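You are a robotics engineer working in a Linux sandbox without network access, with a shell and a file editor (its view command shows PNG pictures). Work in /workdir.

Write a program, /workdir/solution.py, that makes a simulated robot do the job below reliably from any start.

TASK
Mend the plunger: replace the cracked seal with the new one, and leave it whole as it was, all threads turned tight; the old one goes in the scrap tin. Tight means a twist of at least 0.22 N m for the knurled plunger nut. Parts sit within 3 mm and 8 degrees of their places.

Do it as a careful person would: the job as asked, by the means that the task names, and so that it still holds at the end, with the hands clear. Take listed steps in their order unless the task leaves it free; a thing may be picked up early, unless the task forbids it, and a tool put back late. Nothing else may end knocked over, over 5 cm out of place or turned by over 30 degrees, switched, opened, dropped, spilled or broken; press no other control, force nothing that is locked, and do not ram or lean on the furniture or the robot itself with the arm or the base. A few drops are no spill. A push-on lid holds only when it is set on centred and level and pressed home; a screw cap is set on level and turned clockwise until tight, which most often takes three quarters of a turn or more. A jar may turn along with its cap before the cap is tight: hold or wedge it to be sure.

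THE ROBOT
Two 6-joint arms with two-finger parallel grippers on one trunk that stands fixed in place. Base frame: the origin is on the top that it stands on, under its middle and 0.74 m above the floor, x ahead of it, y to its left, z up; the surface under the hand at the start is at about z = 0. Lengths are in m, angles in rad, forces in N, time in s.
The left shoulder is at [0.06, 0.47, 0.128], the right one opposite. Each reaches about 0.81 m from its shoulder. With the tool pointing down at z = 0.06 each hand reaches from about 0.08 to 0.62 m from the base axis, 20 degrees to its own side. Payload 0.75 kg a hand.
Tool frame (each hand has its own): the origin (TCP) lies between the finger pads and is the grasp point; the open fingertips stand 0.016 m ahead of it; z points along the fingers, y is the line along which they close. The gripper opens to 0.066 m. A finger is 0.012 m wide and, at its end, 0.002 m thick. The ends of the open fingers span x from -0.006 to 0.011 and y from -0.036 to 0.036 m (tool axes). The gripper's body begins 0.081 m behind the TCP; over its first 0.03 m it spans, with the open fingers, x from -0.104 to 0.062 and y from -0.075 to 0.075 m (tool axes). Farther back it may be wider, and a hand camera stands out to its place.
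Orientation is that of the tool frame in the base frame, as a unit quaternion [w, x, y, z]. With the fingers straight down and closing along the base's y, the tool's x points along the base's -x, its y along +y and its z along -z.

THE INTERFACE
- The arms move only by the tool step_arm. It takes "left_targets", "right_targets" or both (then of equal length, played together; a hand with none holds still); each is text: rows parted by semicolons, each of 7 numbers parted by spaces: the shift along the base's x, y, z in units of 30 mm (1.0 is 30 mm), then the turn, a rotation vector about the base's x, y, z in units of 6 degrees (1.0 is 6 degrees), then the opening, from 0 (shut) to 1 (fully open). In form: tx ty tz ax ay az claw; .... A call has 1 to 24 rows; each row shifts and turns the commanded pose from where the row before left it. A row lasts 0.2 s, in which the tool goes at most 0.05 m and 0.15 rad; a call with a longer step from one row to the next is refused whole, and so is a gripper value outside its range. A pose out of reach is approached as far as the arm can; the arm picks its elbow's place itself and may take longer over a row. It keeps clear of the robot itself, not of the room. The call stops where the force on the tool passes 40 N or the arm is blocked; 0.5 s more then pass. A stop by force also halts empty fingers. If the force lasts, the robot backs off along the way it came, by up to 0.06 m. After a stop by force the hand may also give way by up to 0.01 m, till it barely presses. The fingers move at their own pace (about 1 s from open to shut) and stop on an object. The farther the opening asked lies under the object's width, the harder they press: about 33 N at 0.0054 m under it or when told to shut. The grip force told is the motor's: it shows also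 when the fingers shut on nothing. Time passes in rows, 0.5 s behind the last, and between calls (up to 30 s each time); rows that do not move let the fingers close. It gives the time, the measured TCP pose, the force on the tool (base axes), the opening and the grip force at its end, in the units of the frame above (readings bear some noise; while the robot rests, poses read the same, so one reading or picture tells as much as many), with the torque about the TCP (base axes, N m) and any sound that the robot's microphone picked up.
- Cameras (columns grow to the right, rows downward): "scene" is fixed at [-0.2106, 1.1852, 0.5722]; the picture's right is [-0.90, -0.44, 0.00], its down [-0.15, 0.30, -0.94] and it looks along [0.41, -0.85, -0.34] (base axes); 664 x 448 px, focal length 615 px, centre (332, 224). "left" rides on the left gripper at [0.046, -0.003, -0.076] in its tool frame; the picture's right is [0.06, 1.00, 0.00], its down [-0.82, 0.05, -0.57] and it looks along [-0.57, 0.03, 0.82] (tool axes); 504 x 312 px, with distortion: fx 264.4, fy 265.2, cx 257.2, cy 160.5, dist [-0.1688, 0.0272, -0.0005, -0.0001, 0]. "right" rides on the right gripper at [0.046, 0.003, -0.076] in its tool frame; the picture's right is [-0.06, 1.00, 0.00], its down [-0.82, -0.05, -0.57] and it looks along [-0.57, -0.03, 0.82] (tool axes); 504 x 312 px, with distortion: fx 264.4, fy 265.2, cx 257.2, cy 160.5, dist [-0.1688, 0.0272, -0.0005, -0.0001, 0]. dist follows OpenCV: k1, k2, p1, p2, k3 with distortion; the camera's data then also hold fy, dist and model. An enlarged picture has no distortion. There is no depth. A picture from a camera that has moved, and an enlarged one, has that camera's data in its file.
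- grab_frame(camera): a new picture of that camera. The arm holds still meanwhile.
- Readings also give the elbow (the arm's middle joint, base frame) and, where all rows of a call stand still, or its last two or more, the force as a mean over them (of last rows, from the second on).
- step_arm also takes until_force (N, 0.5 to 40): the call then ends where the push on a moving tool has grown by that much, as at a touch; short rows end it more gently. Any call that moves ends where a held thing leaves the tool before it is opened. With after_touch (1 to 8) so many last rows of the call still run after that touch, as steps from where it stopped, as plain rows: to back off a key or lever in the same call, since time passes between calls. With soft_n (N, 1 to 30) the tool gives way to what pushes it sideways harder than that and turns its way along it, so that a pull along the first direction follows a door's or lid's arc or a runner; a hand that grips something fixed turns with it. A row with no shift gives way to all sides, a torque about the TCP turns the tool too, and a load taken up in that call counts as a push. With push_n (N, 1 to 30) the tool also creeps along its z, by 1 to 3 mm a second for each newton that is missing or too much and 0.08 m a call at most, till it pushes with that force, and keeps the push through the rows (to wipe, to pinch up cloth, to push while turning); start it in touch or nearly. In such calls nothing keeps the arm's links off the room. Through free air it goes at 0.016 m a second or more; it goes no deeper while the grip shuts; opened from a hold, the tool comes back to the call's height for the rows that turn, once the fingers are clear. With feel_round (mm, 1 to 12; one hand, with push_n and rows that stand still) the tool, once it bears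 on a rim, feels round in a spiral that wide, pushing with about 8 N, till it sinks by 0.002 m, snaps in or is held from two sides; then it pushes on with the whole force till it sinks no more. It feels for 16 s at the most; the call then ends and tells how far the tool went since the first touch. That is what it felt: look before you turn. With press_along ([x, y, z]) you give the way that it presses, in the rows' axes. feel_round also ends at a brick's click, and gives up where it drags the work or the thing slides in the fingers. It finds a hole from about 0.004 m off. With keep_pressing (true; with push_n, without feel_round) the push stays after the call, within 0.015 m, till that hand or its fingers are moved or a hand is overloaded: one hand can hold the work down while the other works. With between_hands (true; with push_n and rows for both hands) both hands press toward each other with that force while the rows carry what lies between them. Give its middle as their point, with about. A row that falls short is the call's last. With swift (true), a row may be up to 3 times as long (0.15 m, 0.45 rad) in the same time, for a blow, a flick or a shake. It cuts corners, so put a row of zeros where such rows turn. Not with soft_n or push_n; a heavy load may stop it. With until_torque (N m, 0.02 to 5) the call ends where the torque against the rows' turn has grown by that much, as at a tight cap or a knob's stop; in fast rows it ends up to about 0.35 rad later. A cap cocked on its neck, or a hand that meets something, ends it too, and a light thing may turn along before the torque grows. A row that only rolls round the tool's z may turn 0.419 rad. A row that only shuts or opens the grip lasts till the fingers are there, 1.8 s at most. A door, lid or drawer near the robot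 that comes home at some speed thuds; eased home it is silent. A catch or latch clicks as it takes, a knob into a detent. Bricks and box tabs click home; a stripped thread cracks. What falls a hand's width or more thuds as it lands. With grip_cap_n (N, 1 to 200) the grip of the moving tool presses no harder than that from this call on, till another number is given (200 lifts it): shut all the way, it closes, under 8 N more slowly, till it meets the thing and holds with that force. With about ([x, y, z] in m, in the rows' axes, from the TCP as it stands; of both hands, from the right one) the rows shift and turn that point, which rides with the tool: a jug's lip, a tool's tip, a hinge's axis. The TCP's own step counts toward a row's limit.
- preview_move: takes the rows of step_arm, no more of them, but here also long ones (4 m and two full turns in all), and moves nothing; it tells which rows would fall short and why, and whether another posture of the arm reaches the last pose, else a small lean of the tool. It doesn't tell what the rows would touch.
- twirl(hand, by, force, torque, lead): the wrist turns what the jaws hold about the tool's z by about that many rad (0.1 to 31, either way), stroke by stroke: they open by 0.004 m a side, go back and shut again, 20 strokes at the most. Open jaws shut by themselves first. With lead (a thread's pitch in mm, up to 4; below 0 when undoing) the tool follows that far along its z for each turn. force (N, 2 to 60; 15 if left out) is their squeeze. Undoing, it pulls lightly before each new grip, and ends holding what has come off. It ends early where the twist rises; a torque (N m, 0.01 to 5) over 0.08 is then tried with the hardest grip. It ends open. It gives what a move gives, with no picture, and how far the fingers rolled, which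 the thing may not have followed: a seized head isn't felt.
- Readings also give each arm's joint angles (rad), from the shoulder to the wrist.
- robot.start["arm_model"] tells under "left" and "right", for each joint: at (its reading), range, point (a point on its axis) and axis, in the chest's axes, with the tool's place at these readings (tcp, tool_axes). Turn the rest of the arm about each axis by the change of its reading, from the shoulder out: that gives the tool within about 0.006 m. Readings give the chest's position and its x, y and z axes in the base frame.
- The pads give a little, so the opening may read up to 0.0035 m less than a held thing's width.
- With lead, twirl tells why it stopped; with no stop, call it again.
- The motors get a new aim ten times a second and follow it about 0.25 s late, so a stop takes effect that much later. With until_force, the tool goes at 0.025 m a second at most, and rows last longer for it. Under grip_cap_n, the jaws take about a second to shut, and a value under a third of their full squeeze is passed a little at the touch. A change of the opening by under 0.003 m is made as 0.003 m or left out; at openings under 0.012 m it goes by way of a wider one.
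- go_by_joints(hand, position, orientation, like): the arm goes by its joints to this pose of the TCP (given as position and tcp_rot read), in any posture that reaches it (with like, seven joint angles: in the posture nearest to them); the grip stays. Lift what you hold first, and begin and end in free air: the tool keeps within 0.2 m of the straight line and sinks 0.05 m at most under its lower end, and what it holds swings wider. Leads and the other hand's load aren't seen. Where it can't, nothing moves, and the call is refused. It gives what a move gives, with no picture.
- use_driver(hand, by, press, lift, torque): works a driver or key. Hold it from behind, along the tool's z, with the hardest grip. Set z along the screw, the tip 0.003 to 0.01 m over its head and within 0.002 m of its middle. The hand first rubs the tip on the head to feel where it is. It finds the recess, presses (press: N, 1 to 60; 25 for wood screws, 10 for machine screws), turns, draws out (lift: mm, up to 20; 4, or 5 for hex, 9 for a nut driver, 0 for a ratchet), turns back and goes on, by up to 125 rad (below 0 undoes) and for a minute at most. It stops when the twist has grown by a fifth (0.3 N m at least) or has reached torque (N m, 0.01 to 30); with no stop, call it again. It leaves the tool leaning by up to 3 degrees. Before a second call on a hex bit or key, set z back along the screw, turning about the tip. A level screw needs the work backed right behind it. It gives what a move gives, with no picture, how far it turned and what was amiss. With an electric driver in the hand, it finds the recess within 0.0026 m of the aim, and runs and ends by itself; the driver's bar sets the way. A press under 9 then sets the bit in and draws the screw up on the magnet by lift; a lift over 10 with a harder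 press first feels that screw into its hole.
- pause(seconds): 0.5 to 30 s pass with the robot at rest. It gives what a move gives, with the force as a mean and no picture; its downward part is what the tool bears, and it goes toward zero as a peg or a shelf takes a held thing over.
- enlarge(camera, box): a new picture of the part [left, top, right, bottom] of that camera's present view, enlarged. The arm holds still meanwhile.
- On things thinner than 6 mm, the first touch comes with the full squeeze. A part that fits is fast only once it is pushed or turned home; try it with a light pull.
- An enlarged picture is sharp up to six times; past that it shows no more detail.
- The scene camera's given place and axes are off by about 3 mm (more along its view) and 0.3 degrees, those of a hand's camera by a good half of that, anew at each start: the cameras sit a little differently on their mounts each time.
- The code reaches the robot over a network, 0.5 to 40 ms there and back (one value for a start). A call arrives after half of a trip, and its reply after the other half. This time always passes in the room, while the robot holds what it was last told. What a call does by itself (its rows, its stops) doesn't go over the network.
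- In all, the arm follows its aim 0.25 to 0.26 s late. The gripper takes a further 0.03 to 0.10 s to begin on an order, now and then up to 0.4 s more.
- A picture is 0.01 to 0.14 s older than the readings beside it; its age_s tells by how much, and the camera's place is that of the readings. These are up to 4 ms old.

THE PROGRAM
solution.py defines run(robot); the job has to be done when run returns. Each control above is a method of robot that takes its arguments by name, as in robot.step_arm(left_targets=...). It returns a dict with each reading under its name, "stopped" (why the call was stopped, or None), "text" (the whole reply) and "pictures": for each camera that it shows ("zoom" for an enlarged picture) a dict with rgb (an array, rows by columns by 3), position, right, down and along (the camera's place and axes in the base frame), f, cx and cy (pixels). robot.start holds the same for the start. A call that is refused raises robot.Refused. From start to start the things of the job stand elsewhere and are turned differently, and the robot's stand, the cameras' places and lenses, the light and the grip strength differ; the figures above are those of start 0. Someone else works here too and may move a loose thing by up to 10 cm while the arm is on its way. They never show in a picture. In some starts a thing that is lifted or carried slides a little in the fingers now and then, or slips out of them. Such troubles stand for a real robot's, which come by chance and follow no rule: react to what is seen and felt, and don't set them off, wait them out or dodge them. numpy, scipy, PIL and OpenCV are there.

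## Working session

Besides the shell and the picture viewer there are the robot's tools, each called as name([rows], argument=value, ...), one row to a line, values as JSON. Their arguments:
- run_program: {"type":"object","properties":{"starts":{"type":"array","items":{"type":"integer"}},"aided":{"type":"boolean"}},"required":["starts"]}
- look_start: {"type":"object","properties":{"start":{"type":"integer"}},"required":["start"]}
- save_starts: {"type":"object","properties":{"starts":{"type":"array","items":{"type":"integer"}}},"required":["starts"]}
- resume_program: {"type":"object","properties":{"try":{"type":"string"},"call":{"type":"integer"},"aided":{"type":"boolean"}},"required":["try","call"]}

Start 0 reads:
time_s: 0.0
left_position: [0.291, 0.2025, 0.2863]
left_tcp_rot: [-0.002, 0.0, 1.0, 0.004]
left_contact_force: [0.7, -0.2, -0.7]
left_wrist_torque: [0.03, 0.03, 0.03]
left_finger_gap: 0.066
left_finger_force: 0.1
left_joint angles: [0.859, 0.005, 0.0, 1.37, 0.0, 1.775, 0.857]
left_elbow: [0.1001, 0.4242, 0.428]
right_position: [0.2837, -0.0624, 0.2841]
right_tcp_rot: [-0.004, -0.001, 1.0, -0.006]
right_contact_force: [-0.7, -0.9, 0.2]
right_wrist_torque: [0.03, -0.05, 0.01]
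right_finger_gap: 0.066
right_finger_force: 0.0
right_joint angles: [1.068, 0.482, 0.0, 0.688, 0.002, 1.988, 1.068]
right_elbow: [0.1519, -0.3019, 0.3661]
chest position: [0.0001, 0.0001, 0.1279]
chest axes: [[1.0, 0.0004, 0.0], [-0.0004, 1.0, 0.0], [0.0, 0.0, 1.0]]
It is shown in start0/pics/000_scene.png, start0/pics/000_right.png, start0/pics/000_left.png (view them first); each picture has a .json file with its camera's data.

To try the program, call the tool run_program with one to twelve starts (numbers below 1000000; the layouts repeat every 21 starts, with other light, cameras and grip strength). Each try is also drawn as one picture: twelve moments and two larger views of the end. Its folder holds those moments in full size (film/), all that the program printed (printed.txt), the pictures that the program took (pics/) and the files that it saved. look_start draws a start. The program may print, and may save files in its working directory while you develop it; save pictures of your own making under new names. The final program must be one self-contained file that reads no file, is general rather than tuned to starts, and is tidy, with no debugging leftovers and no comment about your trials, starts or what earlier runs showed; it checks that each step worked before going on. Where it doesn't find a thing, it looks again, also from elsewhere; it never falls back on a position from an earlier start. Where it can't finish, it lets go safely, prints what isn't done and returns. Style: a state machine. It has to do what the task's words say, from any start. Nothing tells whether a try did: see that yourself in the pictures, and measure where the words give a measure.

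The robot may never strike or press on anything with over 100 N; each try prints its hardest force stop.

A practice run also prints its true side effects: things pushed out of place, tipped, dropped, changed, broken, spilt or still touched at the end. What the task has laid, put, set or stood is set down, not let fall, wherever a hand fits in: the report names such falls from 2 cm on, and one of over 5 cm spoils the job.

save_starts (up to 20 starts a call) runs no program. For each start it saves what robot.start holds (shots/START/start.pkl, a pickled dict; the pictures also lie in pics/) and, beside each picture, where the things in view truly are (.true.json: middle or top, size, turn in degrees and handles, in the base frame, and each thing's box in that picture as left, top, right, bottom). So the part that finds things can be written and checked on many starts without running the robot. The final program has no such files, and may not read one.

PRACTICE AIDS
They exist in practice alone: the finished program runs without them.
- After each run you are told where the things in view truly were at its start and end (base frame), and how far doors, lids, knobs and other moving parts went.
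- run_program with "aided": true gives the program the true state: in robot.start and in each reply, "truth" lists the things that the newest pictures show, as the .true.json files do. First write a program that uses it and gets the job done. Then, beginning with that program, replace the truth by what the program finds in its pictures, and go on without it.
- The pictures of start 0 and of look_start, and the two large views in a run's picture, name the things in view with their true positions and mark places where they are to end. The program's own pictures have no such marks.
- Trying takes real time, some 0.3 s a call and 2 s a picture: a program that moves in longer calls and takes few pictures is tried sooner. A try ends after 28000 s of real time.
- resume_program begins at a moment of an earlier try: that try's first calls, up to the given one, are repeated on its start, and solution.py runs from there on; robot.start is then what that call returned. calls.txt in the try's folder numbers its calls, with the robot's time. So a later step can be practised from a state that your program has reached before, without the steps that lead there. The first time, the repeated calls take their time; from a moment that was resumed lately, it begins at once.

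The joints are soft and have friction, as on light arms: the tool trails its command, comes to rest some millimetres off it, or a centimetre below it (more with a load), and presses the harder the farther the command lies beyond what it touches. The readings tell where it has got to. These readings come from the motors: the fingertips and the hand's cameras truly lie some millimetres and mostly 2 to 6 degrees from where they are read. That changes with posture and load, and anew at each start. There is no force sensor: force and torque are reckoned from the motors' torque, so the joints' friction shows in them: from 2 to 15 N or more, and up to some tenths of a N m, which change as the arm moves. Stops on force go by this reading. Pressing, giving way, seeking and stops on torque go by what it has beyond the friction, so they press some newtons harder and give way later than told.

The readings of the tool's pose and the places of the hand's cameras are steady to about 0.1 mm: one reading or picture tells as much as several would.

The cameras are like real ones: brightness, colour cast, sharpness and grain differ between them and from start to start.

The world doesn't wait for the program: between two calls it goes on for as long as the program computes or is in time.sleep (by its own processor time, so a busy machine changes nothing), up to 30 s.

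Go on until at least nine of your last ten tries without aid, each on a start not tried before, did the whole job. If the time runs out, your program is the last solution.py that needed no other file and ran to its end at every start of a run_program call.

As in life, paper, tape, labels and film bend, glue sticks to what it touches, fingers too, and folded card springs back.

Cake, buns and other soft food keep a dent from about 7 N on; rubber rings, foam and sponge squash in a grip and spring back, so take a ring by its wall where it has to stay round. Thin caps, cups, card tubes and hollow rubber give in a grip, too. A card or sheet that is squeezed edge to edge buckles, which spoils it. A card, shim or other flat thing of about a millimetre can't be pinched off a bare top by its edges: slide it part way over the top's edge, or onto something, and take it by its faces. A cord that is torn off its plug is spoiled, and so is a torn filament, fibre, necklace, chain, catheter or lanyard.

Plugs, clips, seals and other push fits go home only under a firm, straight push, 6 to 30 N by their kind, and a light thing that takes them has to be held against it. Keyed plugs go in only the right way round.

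```bash
cd /workdir; ls -laR . | head -50; cat start0/pics/*.json; nproc; free -g; python3 -c "import cv2, numpy, scipy, sys; print(cv2.__version__, numpy.__version__, scipy.__version__, sys.version)"
```

```text
.:
total 16
drwxr-xr-x  4 agent agent 4096 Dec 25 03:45 .
drwxr-xr-x 22 root  root  4096 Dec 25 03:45 ..
drwxr-xr-x  2 agent agent 4096 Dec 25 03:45 pics
drwxr-xr-x  3 agent agent 4096 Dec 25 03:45 start0

./pics:
total 8
drwxr-xr-x 2 agent agent 4096 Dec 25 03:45 .
drwxr-xr-x 4 agent agent 4096 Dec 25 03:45 ..

./start0:
total 12
drwxr-xr-x 3 agent agent 4096 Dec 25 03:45 .
drwxr-xr-x 4 agent agent 4096 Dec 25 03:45 ..
drwxr-xr-x 2 agent agent 4096 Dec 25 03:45 pics

./start0/pics:
total 908
drwxr-xr-x 2 agent agent   4096 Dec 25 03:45 .
drwxr-xr-x 3 agent agent   4096 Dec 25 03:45 ..
-rw-r--r-- 1 agent agent    277 Jan  1  1970 000_left.json
-rw-r--r-- 1 agent agent 236391 Jan  1  1970 000_left.png
-rw-r--r-- 1 agent agent    280 Jan  1  1970 000_right.json
-rw-r--r-- 1 agent agent 175898 Jan  1  1970 000_right.png
-rw-r--r-- 1 agent agent    200 Jan  1  1970 000_scene.json
-rw-r--r-- 1 agent agent 492126 Jan  1  1970 000_scene.png
{"position": [0.2452, 0.1991, 0.3624], "right": [-0.0617, 0.9981, 0.0065], "down": [0.8199, 0.047, 0.5705], "along": [0.5691, 0.0406, -0.8213], "f": 264.4, "cx": 257.2, "cy": 160.5, "fy": 265.2, "dist": [-0.1688, 0.0272, -0.0005, -0.0001, 0], "model": "radial", "age_s": 0.035}{"position": [0.2373, -0.0582, 0.3602], "right": [0.0571, 0.9983, -0.0131], "down": [0.8212, -0.0395, 0.5693], "along": [0.5678, -0.0433, -0.822], "f": 264.4, "cx": 257.2, "cy": 160.5, "fy": 265.2, "dist": [-0.1688, 0.0272, -0.0005, -0.0001, 0], "model": "radial", "age_s": 0.047}{"position": [-0.2106, 1.1852, 0.5722], "right": [-0.8977, -0.4406, 0.0], "down":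 [-0.1484, 0.3023, -0.9416], "along": [0.4149, -0.8452, -0.3368], "f": 615.4, "cx": 332.0, "cy": 224.0, "age_s": 0.044}2
               total        used        free      shared  buff/cache   available
Mem:               3           0           3           0           0           3
Swap:              0           0           0
4.12.0 2.3.5 1.16.1 3.13.15 (main, Aug  5 2026, 12:25:43) [GCC 15.3.0]
```

View /workdir/start0/pics/000_scene.png

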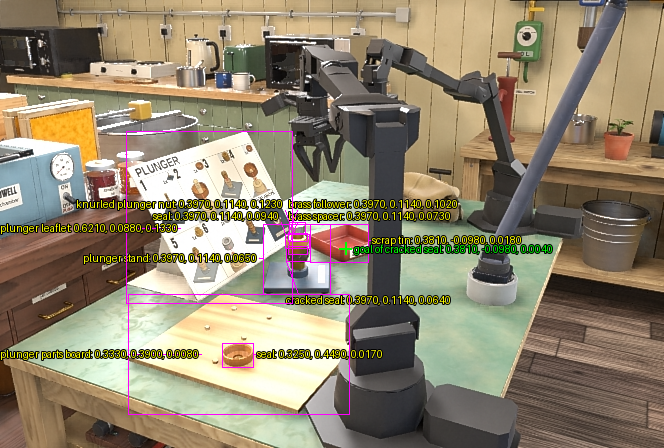

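View /workdir/start0/pics/000_right.png

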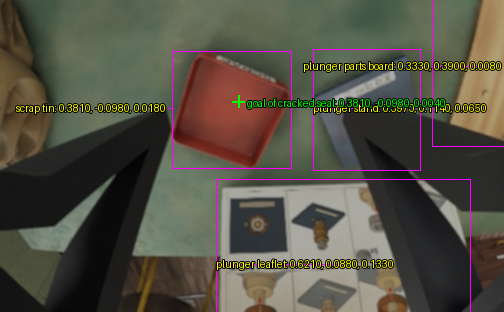

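View /workdir/start0/pics/000_left.png

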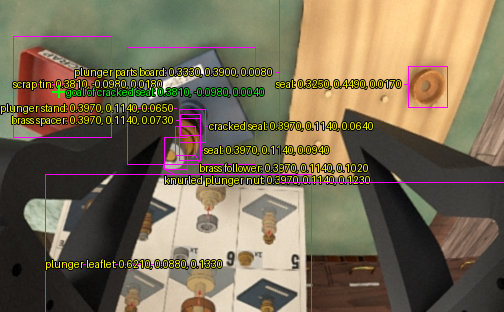

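save_starts(starts=[0,1,2,3,4,5,6,7,8,9,10,11,12,13,14,15,16,17,18,19])

```text
shots/0: start.pkl, pics/000_scene.true.json, pics/000_right.true.json, pics/000_left.true.json
shots/1: start.pkl, pics/000_scene.true.json, pics/000_right.true.json, pics/000_left.true.json
shots/2: start.pkl, pics/000_scene.true.json, pics/000_right.true.json, pics/000_left.true.json
shots/3: start.pkl, pics/000_scene.true.json, pics/000_right.true.json, pics/000_left.true.json
shots/4: start.pkl, pics/000_scene.true.json, pics/000_right.true.json, pics/000_left.true.json
shots/5: start.pkl, pics/000_scene.true.json, pics/000_right.true.json, pics/000_left.true.json
shots/6: start.pkl, pics/000_scene.true.json, pics/000_right.true.json, pics/000_left.true.json
shots/7: start.pkl, pics/000_scene.true.json, pics/000_right.true.json, pics/000_left.true.json
shots/8: start.pkl, pics/000_scene.true.json, pics/000_right.true.json, pics/000_left.true.json
shots/9: start.pkl, pics/000_scene.true.json, pics/000_right.true.json, pics/000_left.true.json
shots/10: start.pkl, pics/000_scene.true.json, pics/000_right.true.json, pics/000_left.true.json
shots/11: start.pkl, pics/000_scene.true.json, pics/000_right.true.json, pics/000_left.true.json
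shots/12: start.pkl, pics/000_scene.true.json, pics/000_right.true.json, pics/000_left.true.json
shots/13: start.pkl, pics/000_scene.true.json, pics/000_right.true.json, pics/000_left.true.json
shots/14: start.pkl, pics/000_scene.true.json, pics/000_right.true.json, pics/000_left.true.json
shots/15: start.pkl, pics/000_scene.true.json, pics/000_right.true.json, pics/000_left.true.json
shots/16: start.pkl, pics/000_scene.true.json, pics/000_right.true.json, pics/000_left.true.json
shots/17: start.pkl, pics/000_scene.true.json, pics/000_right.true.json, pics/000_left.true.json
shots/18: start.pkl, pics/000_scene.true.json, pics/000_right.true.json, pics/000_left.true.json
shots/19: start.pkl, pics/000_scene.true.json, pics/000_right.true.json, pics/000_left.true.json
```

```bash
cd /workdir; ls -R shots/0; cat shots/0/pics/000_scene.true.json; echo; python3 -c "
import pickle, pprint
s=pickle.load(open('shots/0/start.pkl','rb'))
for k,v in s.items():
    if k=='pictures':
        for c,p in v.items():
            print(c,{a:(b.shape if a=='rgb' else b) for a,b in p.items()})
    else:
        print(k); pprint.pprint(v,width=200)
"
```

```text
shots/0:
pics
start.pkl

shots/0/pics:
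000_left.json
000_left.png
000_left.true.json
000_right.json
000_right.png
000_right.true.json
000_scene.json
000_scene.png
000_scene.true.json
{"time_s": 0.0, "things": [{"name": "plunger stand", "centre": [0.397, 0.114, 0.065], "size": [0.14, 0.14, 0.129], "yaw": -64.0, "tilt": 0, "foot_top_z": [0.0, 0.129], "box": [263, 224, 330, 294]}, {"name": "seal", "centre": [0.325, 0.449, 0.017], "size": [0.051, 0.051, 0.016], "yaw": 119.0, "tilt": 0, "foot_top_z": [0.009, 0.025], "box": [222, 343, 253, 367]}, {"name": "brass spacer", "centre": [0.397, 0.114, 0.073], "size": [0.04, 0.04, 0.026], "yaw": -64.0, "tilt": 0, "foot_top_z": [0.06, 0.086], "box": [288, 246, 307, 254]}, {"name": "seal", "centre": [0.397, 0.114, 0.094], "size": [0.051, 0.051, 0.016], "yaw": -64.0, "tilt": 0, "foot_top_z": [0.086, 0.102], "box": [285, 234, 309, 248]}, {"name": "brass follower", "centre": [0.397, 0.114, 0.102], "size": [0.04, 0.04, 0.025], "yaw": -64.0, "tilt": 0, "foot_top_z": [0.09, 0.115], "box": [288, 233, 307, 241]}, {"name": "knurled plunger nut", "centre": [0.397, 0.114, 0.123], "size": [0.034, 0.034, 0.016], "yaw": -64.0, "tilt": 0, "foot_top_z": [0.115, 0.131], "box": [289, 222, 305, 234]}, {"name": "cracked seal", "centre": [0.397, 0.114, 0.064], "size": [0.051, 0.051, 0.016], "yaw": -64.0, "tilt": 0, "foot_top_z": [0.056, 0.072], "box": [286, 248, 310, 261]}, {"name": "scrap tin", "top": [0.381, -0.098, 0.004], "size": [0.124, 0.124], "yaw": -115.0}, {"name": "scrap tin", "centre": [0.381, -0.098, 0.018], "size": [0.13, 0.13, 0.035], "yaw": -115.0, "tilt": 0, "foot_top_z": [0.0, 0.035], "box": [310, 224, 368, 262]}, {"name": "plunger parts board", "centre": [0.333, 0.39, 0.008], "size": [0.27, 0.33, 0.015], "yaw": -90.0, "tilt": 0, "foot_top_z": [0.0, 0.015], "box": [128, 294, 349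, 414]}, {"name": "plunger leaflet", "centre": [0.621, 0.088, 0.133], "size": [0.42, 0.193, 0.265], "yaw": -90.0, "tilt": 0, "foot_top_z": [0.0, 0.265], "box": [126, 131, 292, 303]}]}
stopped
None
text
('time_s: 0.0\n'
 'left_position: [0.291, 0.2025, 0.2863]\n'
 'left_tcp_rot: [-0.002, 0.0, 1.0, 0.004]\n'
 'left_contact_force: [0.7, -0.2, -0.7]\n'
 'left_wrist_torque: [0.03, 0.03, 0.03]\n'
 'left_finger_gap: 0.066\n'
 'left_finger_force: 0.1\n'
 'left_joint angles: [0.859, 0.005, 0.0, 1.37, 0.0, 1.775, 0.857]\n'
 'left_elbow: [0.1001, 0.4242, 0.428]\n'
 'right_position: [0.2837, -0.0624, 0.2841]\n'
 'right_tcp_rot: [-0.004, -0.001, 1.0, -0.006]\n'
 'right_contact_force: [-0.7, -0.9, 0.2]\n'
 'right_wrist_torque: [0.03, -0.05, 0.01]\n'
 'right_finger_gap: 0.066\n'
 'right_finger_force: 0.0\n'
 'right_joint angles: [1.068, 0.482, 0.0, 0.688, 0.002, 1.988, 1.068]\n'
 'right_elbow: [0.1519, -0.3019, 0.3661]\n'
 'chest position: [0.0001, 0.0001, 0.1279]\n'
 'chest axes: [[1.0, 0.0004, 0.0], [-0.0004, 1.0, 0.0], [0.0, 0.0, 1.0]]')
time_s
0.0
left_position
[0.291, 0.2025, 0.2863]
left_tcp_rot
[-0.002, 0.0, 1.0, 0.004]
left_contact_force
[0.7, -0.2, -0.7]
left_wrist_torque
[0.03, 0.03, 0.03]
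left_finger_gap
0.066
left_finger_force
0.1
left_joint angles
[0.859, 0.005, 0.0, 1.37, 0.0, 1.775, 0.857]
left_elbow
[0.1001, 0.4242, 0.428]
right_position
[0.2837, -0.0624, 0.2841]
right_tcp_rot
[-0.004, -0.001, 1.0, -0.006]
right_contact_force
[-0.7, -0.9, 0.2]
right_wrist_torque
[0.03, -0.05, 0.01]
right_finger_gap
0.066
right_finger_force
0.0
right_joint angles
[1.068, 0.482, 0.0, 0.688, 0.002, 1.988, 1.068]
right_elbow
[0.1519, -0.3019, 0.3661]
chest position
[0.0001, 0.0001, 0.1279]
chest axes
[[1.0, 0.0004, 0.0], [-0.0004, 1.0, 0.0], [0.0, 0.0, 1.0]]
scene {'position': array([-0.2106,  1.1852,  0.5722]), 'right': array([-0.8977, -0.4406,  0.    ]), 'down': array([-0.1484,  0.3023, -0.9416]), 'along': array([ 0.4149, -0.8452, -0.3368]), 'f': 615.4, 'cx': 332.0, 'cy': 224.0, 'age_s': 0.044, 'rgb': (448, 664, 3)}
right {'position': array([ 0.2373, -0.0582,  0.3602]), 'right': array([ 0.0571,  0.9983, -0.0131]), 'down': array([ 0.8212, -0.0395,  0.5693]), 'along': array([ 0.5678, -0.0433, -0.822 ]), 'f': 264.4, 'cx': 257.2, 'cy': 160.5, 'fy': 265.2, 'dist': array([-1.688e-01,  2.720e-02, -5.000e-04, -1.000e-04,  0.000e+00]), 'model': 'radial', 'age_s': 0.047, 'rgb': (312, 504, 3)}
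left {'position': array([0.2452, 0.1991, 0.3624]), 'right': array([-0.0617,  0.9981,  0.0065]), 'down': array([0.8199, 0.047 , 0.5705]), 'along': array([ 0.5691,  0.0406, -0.8213]), 'f': 264.4, 'cx': 257.2, 'cy': 160.5, 'fy': 265.2, 'dist': array([-1.688e-01,  2.720e-02, -5.000e-04, -1.000e-04,  0.000e+00]), 'model': 'radial', 'age_s': 0.035, 'rgb': (312, 504, 3)}
arm_model
{'left': {'at': [0.85835, 0.00489, 0.0, 1.37061, 0.00052, 1.77535, 0.85765],
          'axis': [[0.0, 0.0, -1.0], [0.7568, 0.6537, 0.0], [0.0, 0.0, 0.0], [0.7568, 0.6537, 0.0], [-0.6413, 0.7424, -0.194], [0.7568, 0.6536, -0.0006], [0.0065, -0.0067, 1.0]],
          'point': [[0.06, 0.47, -0.048], [0.06, 0.47, 0.0], [0.06, 0.47, 0.0], [0.0999, 0.4238, 0.2997], [0.2281, 0.2754, 0.3385], [0.2923, 0.2011, 0.3579], [0.2916, 0.2018, 0.2532]],
          'range': [[-3.05433, 3.05433], [-1.81514, 1.22173], [0.0, 0.0], [0.03491, 3.10669], [-3.05433, 3.05433], [-1.8326, 2.19911], [-3.05433, 3.05433]],
          'slides': [False, False, False, False, False, False, False],
          'tcp': [0.291, 0.2024, 0.1582],
          'tool_axes': [[-1.0, 0.0, 0.0057], [0.0001, 1.0, 0.0067], [-0.0057, 0.0067, -1.0]]},
 'right': {'at': [1.06884, 0.48136, 0.0, 0.68731, 0.00105, 1.98776, 1.06744],
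           'axis': [[0.0, 0.0, 1.0], [-0.8766, 0.4812, 0.0], [0.0, 0.0, 0.0], [-0.8766, 0.4812, 0.0], [0.4428, 0.8067, 0.3914], [-0.8768, 0.4809, 0.0009], [-0.0079, -0.0125, -0.9999]],
           'point': [[0.06, -0.47, -0.048], [0.06, -0.47, 0.0], [0.06, -0.47, 0.0], [0.1522, -0.302, 0.2384], [0.2408, -0.1406, 0.3167], [0.2851, -0.06, 0.3558], [0.2843, -0.0613, 0.2511]],
           'range': [[-3.05433, 3.05433], [-1.81514, 1.22173], [0.0, 0.0], [0.03491, 3.10669], [-3.05433, 3.05433], [-1.8326, 2.19911], [-3.05433, 3.05433]],
           'slides': [False, False, False, False, False, False, False],
           'tcp': [0.2836, -0.0625, 0.1561],
           'tool_axes': [[-1.0, -0.0008, 0.0071], [-0.0009, 0.9999, -0.0125], [-0.0071, -0.0125, -0.9999]]}}
```

save_starts(starts=[20])

```text
shots/20: start.pkl, pics/000_scene.true.json, pics/000_right.true.json, pics/000_left.true.json
```

```bash
cd /workdir; python3 -c "
import json,pickle
for i in range(21):
    t=json.load(open(f'shots/{i}/pics/000_scene.true.json'))['things']
    s=pickle.load(open(f'shots/{i}/start.pkl','rb'))
    print('==',i, s['left_position'], s['right_position'], s['pictures']['scene']['position'], s['pictures']['scene']['f'], s['arm_model']['left']['point'][0], s['arm_model']['right']['point'][0])
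    for x in t:
        if 'centre' in x: print('   ',x['name'],x['centre'],x['size'],x['yaw'],x['tilt'],x['foot_top_z'])
"
python3 -c "
from PIL import Image
ims=[Image.open(f'/workdir/shots/{i}/pics/000_scene.png') for i in range(21)]
for k in range(0,21,6):
    W=Image.new('RGB',(664*3,448*2))
    for j,im in enumerate(ims[k:k+6]): W.paste(im,((j%3)*664,(j//3)*448))
    W.save(f'/tmp/m{k}.png')
"
```

```text
== 0 [0.291, 0.2025, 0.2863] [0.2837, -0.0624, 0.2841] [-0.2106  1.1852  0.5722] 615.4 [0.06, 0.47, -0.048] [0.06, -0.47, -0.048]
    plunger stand [0.397, 0.114, 0.065] [0.14, 0.14, 0.129] -64.0 0 [0.0, 0.129]
    seal [0.325, 0.449, 0.017] [0.051, 0.051, 0.016] 119.0 0 [0.009, 0.025]
    brass spacer [0.397, 0.114, 0.073] [0.04, 0.04, 0.026] -64.0 0 [0.06, 0.086]
    seal [0.397, 0.114, 0.094] [0.051, 0.051, 0.016] -64.0 0 [0.086, 0.102]
    brass follower [0.397, 0.114, 0.102] [0.04, 0.04, 0.025] -64.0 0 [0.09, 0.115]
    knurled plunger nut [0.397, 0.114, 0.123] [0.034, 0.034, 0.016] -64.0 0 [0.115, 0.131]
    cracked seal [0.397, 0.114, 0.064] [0.051, 0.051, 0.016] -64.0 0 [0.056, 0.072]
    scrap tin [0.381, -0.098, 0.018] [0.13, 0.13, 0.035] -115.0 0 [0.0, 0.035]
    plunger parts board [0.333, 0.39, 0.008] [0.27, 0.33, 0.015] -90.0 0 [0.0, 0.015]
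    plunger leaflet [0.621, 0.088, 0.133] [0.42, 0.193, 0.265] -90.0 0 [0.0, 0.265]
== 1 [0.3287, 0.2595, 0.2856] [0.2861, -0.0496, 0.2845] [-0.1652 -0.4579  1.1056] 615.4 [0.06, 0.47, -0.048] [0.06, -0.47, -0.048]
    plunger stand [0.377, 0.162, 0.065] [0.14, 0.14, 0.129] -87.0 0 [0.0, 0.129]
    seal [0.329, 0.357, 0.017] [0.051, 0.051, 0.016] 91.0 0 [0.009, 0.025]
    brass spacer [0.377, 0.162, 0.073] [0.04, 0.04, 0.026] -87.0 0 [0.06, 0.086]
    seal [0.377, 0.162, 0.094] [0.051, 0.051, 0.016] -87.0 0 [0.086, 0.102]
    brass follower [0.377, 0.162, 0.102] [0.04, 0.04, 0.025] -87.0 0 [0.09, 0.115]
    knurled plunger nut [0.377, 0.162, 0.123] [0.034, 0.034, 0.016] -87.0 0 [0.115, 0.131]
    cracked seal [0.377, 0.162, 0.064] [0.051, 0.051, 0.016] -87.0 0 [0.056, 0.072]
    scrap tin [0.353, -0.087, 0.018] [0.13, 0.13, 0.035] -92.0 0 [0.0, 0.035]
    plunger parts board [0.329, 0.4, 0.008] [0.27, 0.33, 0.015] -93.0 0 [0.0, 0.015]
    plunger leaflet [0.613, 0.12, 0.133] [0.42, 0.193, 0.265] -90.0 0 [0.0, 0.265]
== 2 [0.3222, 0.1485, 0.285] [0.2798, -0.0764, 0.2844] [-0.2634 -0.4586  0.395 ] 591.8 [0.06, 0.47, -0.048] [0.06, -0.47, -0.048]
    plunger stand [0.388, 0.065, 0.065] [0.14, 0.14, 0.129] -118.0 0 [0.0, 0.129]
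    seal [0.438, 0.37, 0.017] [0.051, 0.051, 0.016] 121.0 0 [0.009, 0.025]
    brass spacer [0.388, 0.065, 0.073] [0.04, 0.04, 0.026] -118.0 0 [0.06, 0.086]
    seal [0.388, 0.065, 0.094] [0.051, 0.051, 0.016] -118.0 0 [0.086, 0.102]
    brass follower [0.388, 0.065, 0.102] [0.04, 0.04, 0.025] -118.0 0 [0.09, 0.115]
    knurled plunger nut [0.388, 0.065, 0.123] [0.034, 0.034, 0.016] -118.0 0 [0.115, 0.131]
    cracked seal [0.388, 0.065, 0.064] [0.051, 0.051, 0.016] -118.0 0 [0.056, 0.072]
    scrap tin [0.362, -0.118, 0.018] [0.13, 0.13, 0.035] -85.0 0 [0.0, 0.035]
    plunger parts board [0.333, 0.34, 0.008] [0.27, 0.33, 0.015] -90.0 0 [0.0, 0.015]
    plunger leaflet [0.619, 0.074, 0.133] [0.42, 0.193, 0.265] -89.0 0 [0.0, 0.265]
== 3 [0.3115, 0.1696, 0.2852] [0.2804, -0.0746, 0.2846] [-0.0947  0.8697  0.3843] 568.5 [0.06, 0.47, -0.048] [0.06, -0.47, -0.048]
    plunger stand [0.403, 0.125, 0.065] [0.14, 0.14, 0.129] -84.0 0 [0.0, 0.129]
    seal [0.389, 0.424, 0.017] [0.051, 0.051, 0.016] 136.0 0 [0.009, 0.025]
    brass spacer [0.403, 0.125, 0.073] [0.04, 0.04, 0.026] -84.0 0 [0.06, 0.086]
    seal [0.403, 0.125, 0.094] [0.051, 0.051, 0.016] -84.0 0 [0.086, 0.102]
    brass follower [0.403, 0.125, 0.102] [0.04, 0.04, 0.025] -84.0 0 [0.09, 0.115]
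    knurled plunger nut [0.403, 0.125, 0.123] [0.034, 0.034, 0.016] -84.0 0 [0.115, 0.131]
    cracked seal [0.403, 0.125, 0.064] [0.051, 0.051, 0.016] -84.0 0 [0.056, 0.072]
    scrap tin [0.355, -0.09, 0.018] [0.13, 0.13, 0.035] -96.0 0 [0.0, 0.035]
    plunger parts board [0.333, 0.39, 0.008] [0.27, 0.33, 0.015] -90.0 0 [0.0, 0.015]
    plunger leaflet [0.615, 0.129, 0.133] [0.42, 0.193, 0.265] -91.0 0 [0.0, 0.265]
== 4 [0.3157, 0.1614, 0.2865] [0.2864, -0.0489, 0.2834] [-0.5205  1.6111  1.3916] 615.4 [0.06, 0.47, -0.048] [0.06, -0.47, -0.048]
    plunger stand [0.397, 0.109, 0.065] [0.14, 0.14, 0.129] -98.0 0 [0.0, 0.129]
    seal [0.394, 0.371, 0.017] [0.051, 0.051, 0.016] 90.0 0 [0.009, 0.025]
    brass spacer [0.397, 0.109, 0.073] [0.04, 0.04, 0.026] -98.0 0 [0.06, 0.086]
    seal [0.397, 0.109, 0.094] [0.051, 0.051, 0.016] -98.0 0 [0.086, 0.102]
    brass follower [0.397, 0.109, 0.102] [0.04, 0.04, 0.025] -98.0 0 [0.09, 0.115]
    knurled plunger nut [0.397, 0.109, 0.123] [0.034, 0.034, 0.016] -98.0 0 [0.115, 0.131]
    cracked seal [0.397, 0.109, 0.064] [0.051, 0.051, 0.016] -98.0 0 [0.056, 0.072]
    scrap tin [0.341, -0.084, 0.018] [0.13, 0.13, 0.035] -71.0 0 [0.0, 0.035]
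    plunger parts board [0.325, 0.382, 0.008] [0.27, 0.33, 0.015] -93.0 0 [0.0, 0.015]
    plunger leaflet [0.61, 0.114, 0.133] [0.42, 0.193, 0.265] -91.0 0 [0.0, 0.265]
== 5 [0.2846, 0.2115, 0.2863] [0.2793, -0.0799, 0.2845] [-0.4156  1.6221  1.4652] 615.4 [0.06, 0.47, -0.048] [0.06, -0.47, -0.048]
    plunger stand [0.363, 0.096, 0.065] [0.14, 0.14, 0.129] -91.0 0 [0.0, 0.129]
    seal [0.361, 0.354, 0.017] [0.051, 0.051, 0.016] 66.0 0 [0.009, 0.025]
    brass spacer [0.363, 0.096, 0.073] [0.04, 0.04, 0.026] -91.0 0 [0.06, 0.086]
    seal [0.363, 0.096, 0.094] [0.051, 0.051, 0.016] -91.0 0 [0.086, 0.102]
    brass follower [0.363, 0.096, 0.102] [0.04, 0.04, 0.025] -91.0 0 [0.09, 0.115]
    knurled plunger nut [0.363, 0.096, 0.123] [0.034, 0.034, 0.016] -91.0 0 [0.115, 0.131]
    cracked seal [0.363, 0.096, 0.064] [0.051, 0.051, 0.016] -91.0 0 [0.056, 0.072]
    scrap tin [0.424, -0.073, 0.018] [0.13, 0.13, 0.035] -80.0 0 [0.0, 0.035]
    plunger parts board [0.329, 0.398, 0.008] [0.27, 0.33, 0.015] -90.0 0 [0.0, 0.015]
    plunger leaflet [0.619, 0.146, 0.133] [0.42, 0.193, 0.265] -91.0 0 [0.0, 0.265]
== 6 [0.2859, 0.2102, 0.2859] [0.3005, -0.4698, 0.3262] [1.0000e-04 1.2057e+00 5.4890e-01] 615.4 [0.06, 0.47, -0.048] [0.06, -0.47, -0.048]
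    plunger stand [0.428, 0.156, 0.065] [0.14, 0.14, 0.129] -92.0 0 [0.0, 0.129]
    seal [0.386, 0.415, 0.017] [0.051, 0.051, 0.016] -111.0 0 [0.009, 0.025]
    brass spacer [0.428, 0.156, 0.073] [0.04, 0.04, 0.026] -92.0 0 [0.06, 0.086]
    seal [0.428, 0.156, 0.094] [0.051, 0.051, 0.016] -92.0 0 [0.086, 0.102]
    brass follower [0.428, 0.156, 0.102] [0.04, 0.04, 0.025] -92.0 0 [0.09, 0.115]
    knurled plunger nut [0.428, 0.156, 0.123] [0.034, 0.034, 0.016] -92.0 0 [0.115, 0.131]
    cracked seal [0.428, 0.156, 0.064] [0.051, 0.051, 0.016] -92.0 0 [0.056, 0.072]Traceback (most recent call last):
  File "<string>", line 8, in <module>
    if 'centre' in x: print('   ',x['name'],x['centre'],x['size'],x['yaw'],x['tilt'],x['foot_top_z'])
                                                        ~^^^^^^^^
KeyError: 'size'
```

View /tmp/m0.png

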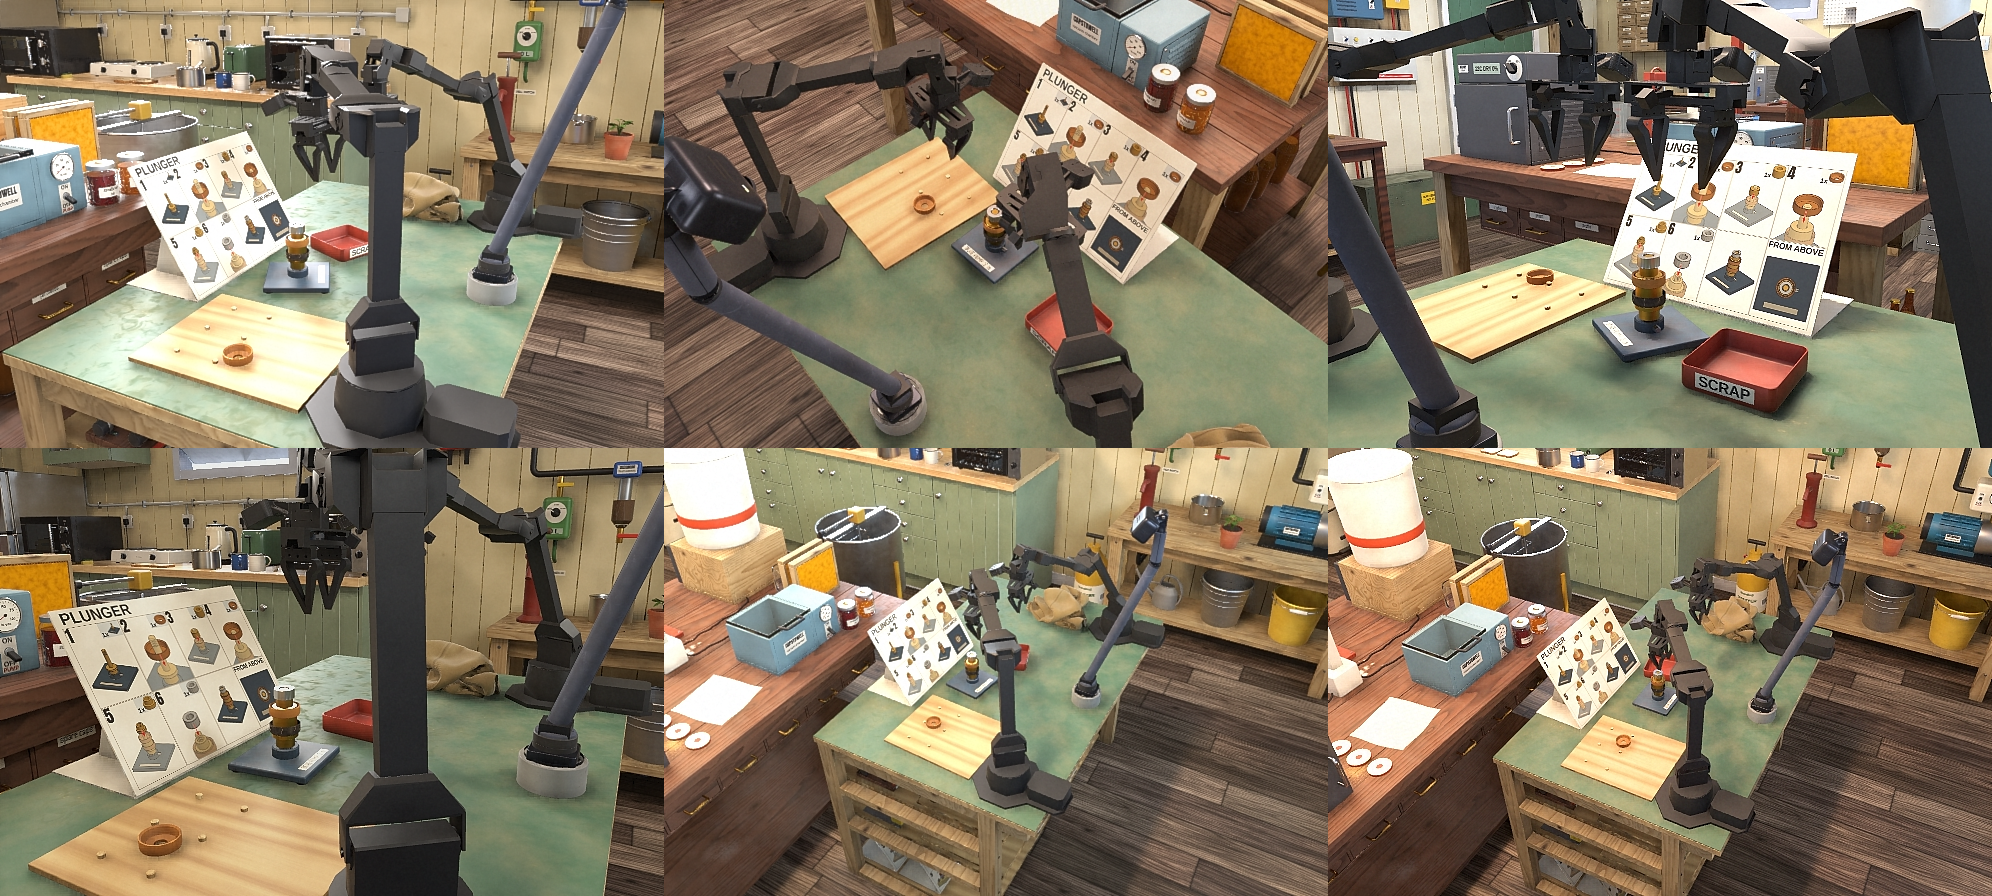

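```bash
cd /workdir; python3 -c "
import json,pickle
for i in range(21):
    t={}
    for c in ['scene','left','right']:
        for x in json.load(open(f'shots/{i}/pics/000_{c}.true.json'))['things']:
            if 'centre' in x and 'size' in x: t[(x['name'],x['centre'][2] if x['name']=='seal' else 0)]=x
            elif 'centre' in x: print(i,c,x)
    s=pickle.load(open(f'shots/{i}/start.pkl','rb'))
    print('==',i, s['left_position'], s['right_position'], s['pictures']['scene']['position'], s['pictures']['scene']['f'])
    print('    ',' | '.join(f\"{x['name'].split()[-1] if 'crack' not in x['name'] else 'CR'} {x['centre']} {x['yaw']}\" if k[0] in ('plunger stand','scrap tin','plunger parts board','plunger leaflet') or k[1]==0.017 else f\"{x['name'][:9]} {x['centre'][2]}\" for k,x in t.items()))
"
```

```text
== 0 [0.291, 0.2025, 0.2863] [0.2837, -0.0624, 0.2841] [-0.2106  1.1852  0.5722] 615.4
     stand [0.397, 0.114, 0.065] -64.0 | seal [0.325, 0.449, 0.017] 119.0 | brass spa 0.073 | seal 0.094 | brass fol 0.102 | knurled p 0.123 | cracked s 0.064 | tin [0.381, -0.098, 0.018] -115.0 | board [0.333, 0.39, 0.008] -90.0 | leaflet [0.621, 0.088, 0.133] -90.0
== 1 [0.3287, 0.2595, 0.2856] [0.2861, -0.0496, 0.2845] [-0.1652 -0.4579  1.1056] 615.4
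     stand [0.377, 0.162, 0.065] -87.0 | seal [0.329, 0.357, 0.017] 91.0 | brass spa 0.073 | seal 0.094 | brass fol 0.102 | knurled p 0.123 | cracked s 0.064 | tin [0.353, -0.087, 0.018] -92.0 | board [0.329, 0.4, 0.008] -93.0 | leaflet [0.613, 0.12, 0.133] -90.0
== 2 [0.3222, 0.1485, 0.285] [0.2798, -0.0764, 0.2844] [-0.2634 -0.4586  0.395 ] 591.8
     stand [0.388, 0.065, 0.065] -118.0 | seal [0.438, 0.37, 0.017] 121.0 | brass spa 0.073 | seal 0.094 | brass fol 0.102 | knurled p 0.123 | cracked s 0.064 | tin [0.362, -0.118, 0.018] -85.0 | board [0.333, 0.34, 0.008] -90.0 | leaflet [0.619, 0.074, 0.133] -89.0
== 3 [0.3115, 0.1696, 0.2852] [0.2804, -0.0746, 0.2846] [-0.0947  0.8697  0.3843] 568.5
     stand [0.403, 0.125, 0.065] -84.0 | seal [0.389, 0.424, 0.017] 136.0 | brass spa 0.073 | seal 0.094 | brass fol 0.102 | knurled p 0.123 | cracked s 0.064 | tin [0.355, -0.09, 0.018] -96.0 | board [0.333, 0.39, 0.008] -90.0 | leaflet [0.615, 0.129, 0.133] -91.0
== 4 [0.3157, 0.1614, 0.2865] [0.2864, -0.0489, 0.2834] [-0.5205  1.6111  1.3916] 615.4
     stand [0.397, 0.109, 0.065] -98.0 | seal [0.394, 0.371, 0.017] 90.0 | brass spa 0.073 | seal 0.094 | brass fol 0.102 | knurled p 0.123 | cracked s 0.064 | tin [0.341, -0.084, 0.018] -71.0 | board [0.325, 0.382, 0.008] -93.0 | leaflet [0.61, 0.114, 0.133] -91.0
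== 5 [0.2846, 0.2115, 0.2863] [0.2793, -0.0799, 0.2845] [-0.4156  1.6221  1.4652] 615.4
     stand [0.363, 0.096, 0.065] -91.0 | seal [0.361, 0.354, 0.017] 66.0 | brass spa 0.073 | seal 0.094 | brass fol 0.102 | knurled p 0.123 | cracked s 0.064 | tin [0.424, -0.073, 0.018] -80.0 | board [0.329, 0.398, 0.008] -90.0 | leaflet [0.619, 0.146, 0.133] -91.0
6 scene {'name': 'brown shorts', 'centre': [0.311, -0.482, 0.032], 'corners': [[0.175, -0.379, 0.061], [0.231, -0.603, 0.029], [0.454, -0.542, 0.003], [0.442, -0.431, 0.009]], 'top_z': 0.103, 'own_corners': [[0.268, -0.443, 0.001], [0.288, -0.55, 0.001], [0.316, -0.561, 0.023], [0.225, -0.45, 0.001]], 'lies_open': 0.21, 'neck': [0.324, -0.562, 0.051], 'box': [386, 175, 483, 226]}
6 left {'name': 'brown shorts', 'centre': [0.311, -0.482, 0.032], 'corners': [[0.175, -0.379, 0.061], [0.231, -0.603, 0.029], [0.454, -0.542, 0.003], [0.442, -0.431, 0.009]], 'top_z': 0.103, 'own_corners': [[0.268, -0.443, 0.001], [0.288, -0.55, 0.001], [0.316, -0.561, 0.023], [0.225, -0.45, 0.001]], 'lies_open': 0.21, 'neck': [0.324, -0.562, 0.051]}
6 right {'name': 'brown shorts', 'centre': [0.311, -0.482, 0.032], 'corners': [[0.175, -0.379, 0.061], [0.231, -0.603, 0.029], [0.454, -0.542, 0.003], [0.442, -0.431, 0.009]], 'top_z': 0.103, 'own_corners': [[0.268, -0.443, 0.001], [0.288, -0.55, 0.001], [0.316, -0.561, 0.023], [0.225, -0.45, 0.001]], 'lies_open': 0.21, 'neck': [0.324, -0.562, 0.051], 'box': [144, -29, 351, 131]}
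== 6 [0.2859, 0.2102, 0.2859] [0.3005, -0.4698, 0.3262] [1.0000e-04 1.2057e+00 5.4890e-01] 615.4
     stand [0.428, 0.156, 0.065] -92.0 | seal [0.386, 0.415, 0.017] -111.0 | brass spa 0.073 | seal 0.094 | brass fol 0.102 | knurled p 0.123 | cracked s 0.064 | board [0.329, 0.399, 0.008] -93.0 | leaflet [0.613, 0.12, 0.133] -90.0 | tin [0.361, -0.076, 0.018] -115.0
== 7 [0.2681, 0.1109, 0.2848] [0.2715, -0.102, 0.2851] [-0.186   1.402   1.0493] 615.4
     stand [0.408, 0.081, 0.065] -74.0 | seal [0.435, 0.417, 0.017] -175.0 | brass spa 0.073 | seal 0.094 | brass fol 0.102 | knurled p 0.123 | cracked s 0.064 | tin [0.35, -0.104, 0.018] -76.0 | leaflet [0.611, 0.118, 0.133] -91.0 | board [0.329, 0.389, 0.008] -91.0
== 8 [0.2722, 0.2266, 0.3217] [0.282, -0.0679, 0.2847] [0.0804 0.9789 0.3403] 546.5
     stand [0.387, 0.137, 0.065] -89.0 | seal [0.328, 0.451, 0.017] -153.0 | brass spa 0.073 | seal 0.094 | brass fol 0.102 | knurled p 0.123 | cracked s 0.064 | tin [0.359, -0.071, 0.018] -111.0 | board [0.331, 0.394, 0.008] -90.0 | leaflet [0.613, 0.124, 0.133] -91.0
== 9 [0.2963, 0.1944, 0.2857] [0.2781, -0.0816, 0.2844] [0.1066 1.0078 0.356 ] 559.7
     stand [0.407, 0.142, 0.065] -100.0 | seal [0.432, 0.482, 0.017] 159.0 | brass spa 0.073 | seal 0.094 | brass fol 0.102 | knurled p 0.123 | cracked s 0.064 | tin [0.364, -0.084, 0.018] -85.0 | board [0.33, 0.436, 0.008] -92.0 | leaflet [0.613, 0.12, 0.133] -90.0
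== 10 [0.2849, 0.2116, 0.2863] [0.2858, -0.0497, 0.284] [ 0.0764 -0.0199  0.9532] 615.4
     stand [0.394, 0.141, 0.065] -86.0 | seal [0.322, 0.287, 0.017] -2.0 | brass spa 0.073 | seal 0.094 | brass fol 0.102 | knurled p 0.123 | cracked s 0.064 | tin [0.399, -0.036, 0.018] -101.0 | board [0.333, 0.39, 0.008] -90.0 | leaflet [0.591, 0.029, 0.133] -90.0
== 11 [0.3437, 0.2911, 0.286] [0.2861, -0.0495, 0.2844] [-0.0326  0.4912  1.3218] 615.4
     stand [0.389, 0.151, 0.065] -128.0 | seal [0.337, 0.481, 0.017] -147.0 | brass spa 0.073 | seal 0.094 | brass fol 0.102 | knurled p 0.123 | cracked s 0.064 | tin [0.384, -0.037, 0.018] -95.0 | board [0.333, 0.44, 0.008] -90.0 | leaflet [0.619, 0.168, 0.133] -90.0
== 12 [0.327, 0.2623, 0.2863] [0.279, -0.0803, 0.2847] [-0.1914 -0.5132  0.398 ] 574.8
     stand [0.381, 0.123, 0.065] -97.0 | seal [0.367, 0.441, 0.017] -112.0 | brass spa 0.073 | seal 0.094 | brass fol 0.102 | knurled p 0.123 | cracked s 0.064 | tin [0.353, -0.104, 0.018] -84.0 | board [0.333, 0.39, 0.008] -90.0 | leaflet [0.617, 0.125, 0.133] -89.0
== 13 [0.3193, 0.1548, 0.2853] [0.2608, -0.1267, 0.3183] [-0.6894  1.7044  0.83  ] 615.4
     stand [0.38, 0.04, 0.065] -76.0 | seal [0.31, 0.233, 0.017] 32.0 | brass spa 0.073 | seal 0.094 | brass fol 0.102 | knurled p 0.123 | cracked s 0.064 | tin [0.398, -0.151, 0.018] -95.0 | board [0.333, 0.34, 0.008] -90.0 | leaflet [0.612, 0.082, 0.133] -90.0
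== 14 [0.2954, 0.196, 0.2861] [0.286, -0.0503, 0.2838] [-0.4821 -0.7405  0.3833] 615.4
     stand [0.383, 0.099, 0.065] -71.0 | seal [0.406, 0.372, 0.017] 20.0 | brass spa 0.073 | seal 0.094 | brass fol 0.102 | knurled p 0.123 | cracked s 0.064 | tin [0.4, -0.089, 0.018] -108.0 | board [0.335, 0.397, 0.008] -90.0 | leaflet [0.613, 0.12, 0.133] -90.0
== 15 [0.3028, 0.1841, 0.2851] [0.2866, -0.0478, 0.2846] [-0.016   1.1541  0.6351] 615.4
     stand [0.399, 0.144, 0.065] -107.0 | seal [0.383, 0.35, 0.017] 178.0 | brass spa 0.073 | seal 0.094 | brass fol 0.102 | knurled p 0.123 | cracked s 0.064 | tin [0.424, -0.061, 0.018] -98.0 | board [0.333, 0.39, 0.008] -90.0 | leaflet [0.621, 0.097, 0.133] -90.0
== 16 [0.3222, 0.2679, 0.2866] [0.2786, -0.0806, 0.2843] [-0.0257  1.2155  0.6048] 615.4
     stand [0.377, 0.131, 0.065] -109.0 | seal [0.325, 0.399, 0.017] 32.0 | brass spa 0.073 | seal 0.094 | brass fol 0.102 | knurled p 0.123 | cracked s 0.064 | tin [0.4, -0.066, 0.018] -73.0 | board [0.334, 0.391, 0.008] -90.0 | leaflet [0.62, 0.125, 0.133] -90.0
== 17 [0.2924, 0.2001, 0.2853] [0.2855, -0.0526, 0.2844] [-0.7691  1.8215  0.7602] 615.4
     stand [0.402, 0.124, 0.065] -75.0 | seal [0.329, 0.393, 0.017] 80.0 | brass spa 0.073 | seal 0.094 | brass fol 0.102 | knurled p 0.123 | cracked s 0.064 | tin [0.399, -0.09, 0.018] -58.0 | board [0.334, 0.436, 0.008] -90.0 | leaflet [0.617, 0.087, 0.133] -91.0
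== 18 [0.2732, 0.0978, 0.2855] [0.2744, -0.0958, 0.2854] [-0.2543 -0.5088  0.411 ] 577.5
     stand [0.394, 0.06, 0.065] -102.0 | seal [0.384, 0.421, 0.017] 71.0 | brass spa 0.073 | seal 0.094 | brass fol 0.102 | knurled p 0.123 | cracked s 0.064 | tin [0.329, -0.133, 0.018] -69.0 | board [0.328, 0.341, 0.008] -91.0 | leaflet [0.621, 0.075, 0.133] -90.0
== 19 [0.3091, 0.1736, 0.2848] [0.2752, -0.0907, 0.2852] [ 0.0576 -0.0198  0.9839] 609.3
     stand [0.388, 0.066, 0.065] -73.0 | seal [0.324, 0.281, 0.017] 95.0 | brass spa 0.073 | seal 0.094 | brass fol 0.102 | knurled p 0.123 | cracked s 0.064 | tin [0.341, -0.141, 0.018] -70.0 | board [0.333, 0.34, 0.008] -90.0 | leaflet [0.618, 0.073, 0.133] -88.0
20 scene {'name': 'brown shorts', 'centre': [0.311, -0.382, 0.032], 'corners': [[0.175, -0.279, 0.061], [0.231, -0.503, 0.029], [0.454, -0.442, 0.003], [0.442, -0.331, 0.009]], 'top_z': 0.103, 'own_corners': [[0.268, -0.343, 0.001], [0.288, -0.45, 0.001], [0.316, -0.461, 0.023], [0.225, -0.35, 0.001]], 'lies_open': 0.21, 'neck': [0.324, -0.462, 0.051], 'box': [324, 382, 489, 448]}
20 left {'name': 'brown shorts', 'centre': [0.311, -0.382, 0.032], 'corners': [[0.175, -0.279, 0.061], [0.231, -0.503, 0.029], [0.454, -0.442, 0.003], [0.442, -0.331, 0.009]], 'top_z': 0.103, 'own_corners': [[0.268, -0.343, 0.001], [0.288, -0.45, 0.001], [0.316, -0.461, 0.023], [0.225, -0.35, 0.001]], 'lies_open': 0.21, 'neck': [0.324, -0.462, 0.051], 'box': [-15, 78, -3, 134]}
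20 right {'name': 'brown shorts', 'centre': [0.311, -0.382, 0.032], 'corners': [[0.175, -0.279, 0.061], [0.231, -0.503, 0.029], [0.454, -0.442, 0.003], [0.442, -0.331, 0.009]], 'top_z': 0.103, 'own_corners': [[0.268, -0.343, 0.001], [0.288, -0.45, 0.001], [0.316, -0.461, 0.023], [0.225, -0.35, 0.001]], 'lies_open': 0.21, 'neck': [0.324, -0.462, 0.051], 'box': [211, -32, 414, 126]}
== 20 [0.2795, 0.2177, 0.326] [0.3005, -0.4699, 0.326] [-0.2502 -0.953   0.9677] 615.4
     stand [0.409, 0.186, 0.065] -106.0 | seal [0.443, 0.551, 0.017] -164.0 | brass spa 0.073 | seal 0.094 | brass fol 0.102 | knurled p 0.123 | cracked s 0.064 | tin [0.332, 0.006, 0.018] -101.0 | leaflet [0.613, 0.22, 0.133] -90.0 | board [0.333, 0.517, 0.008] -90.0
```

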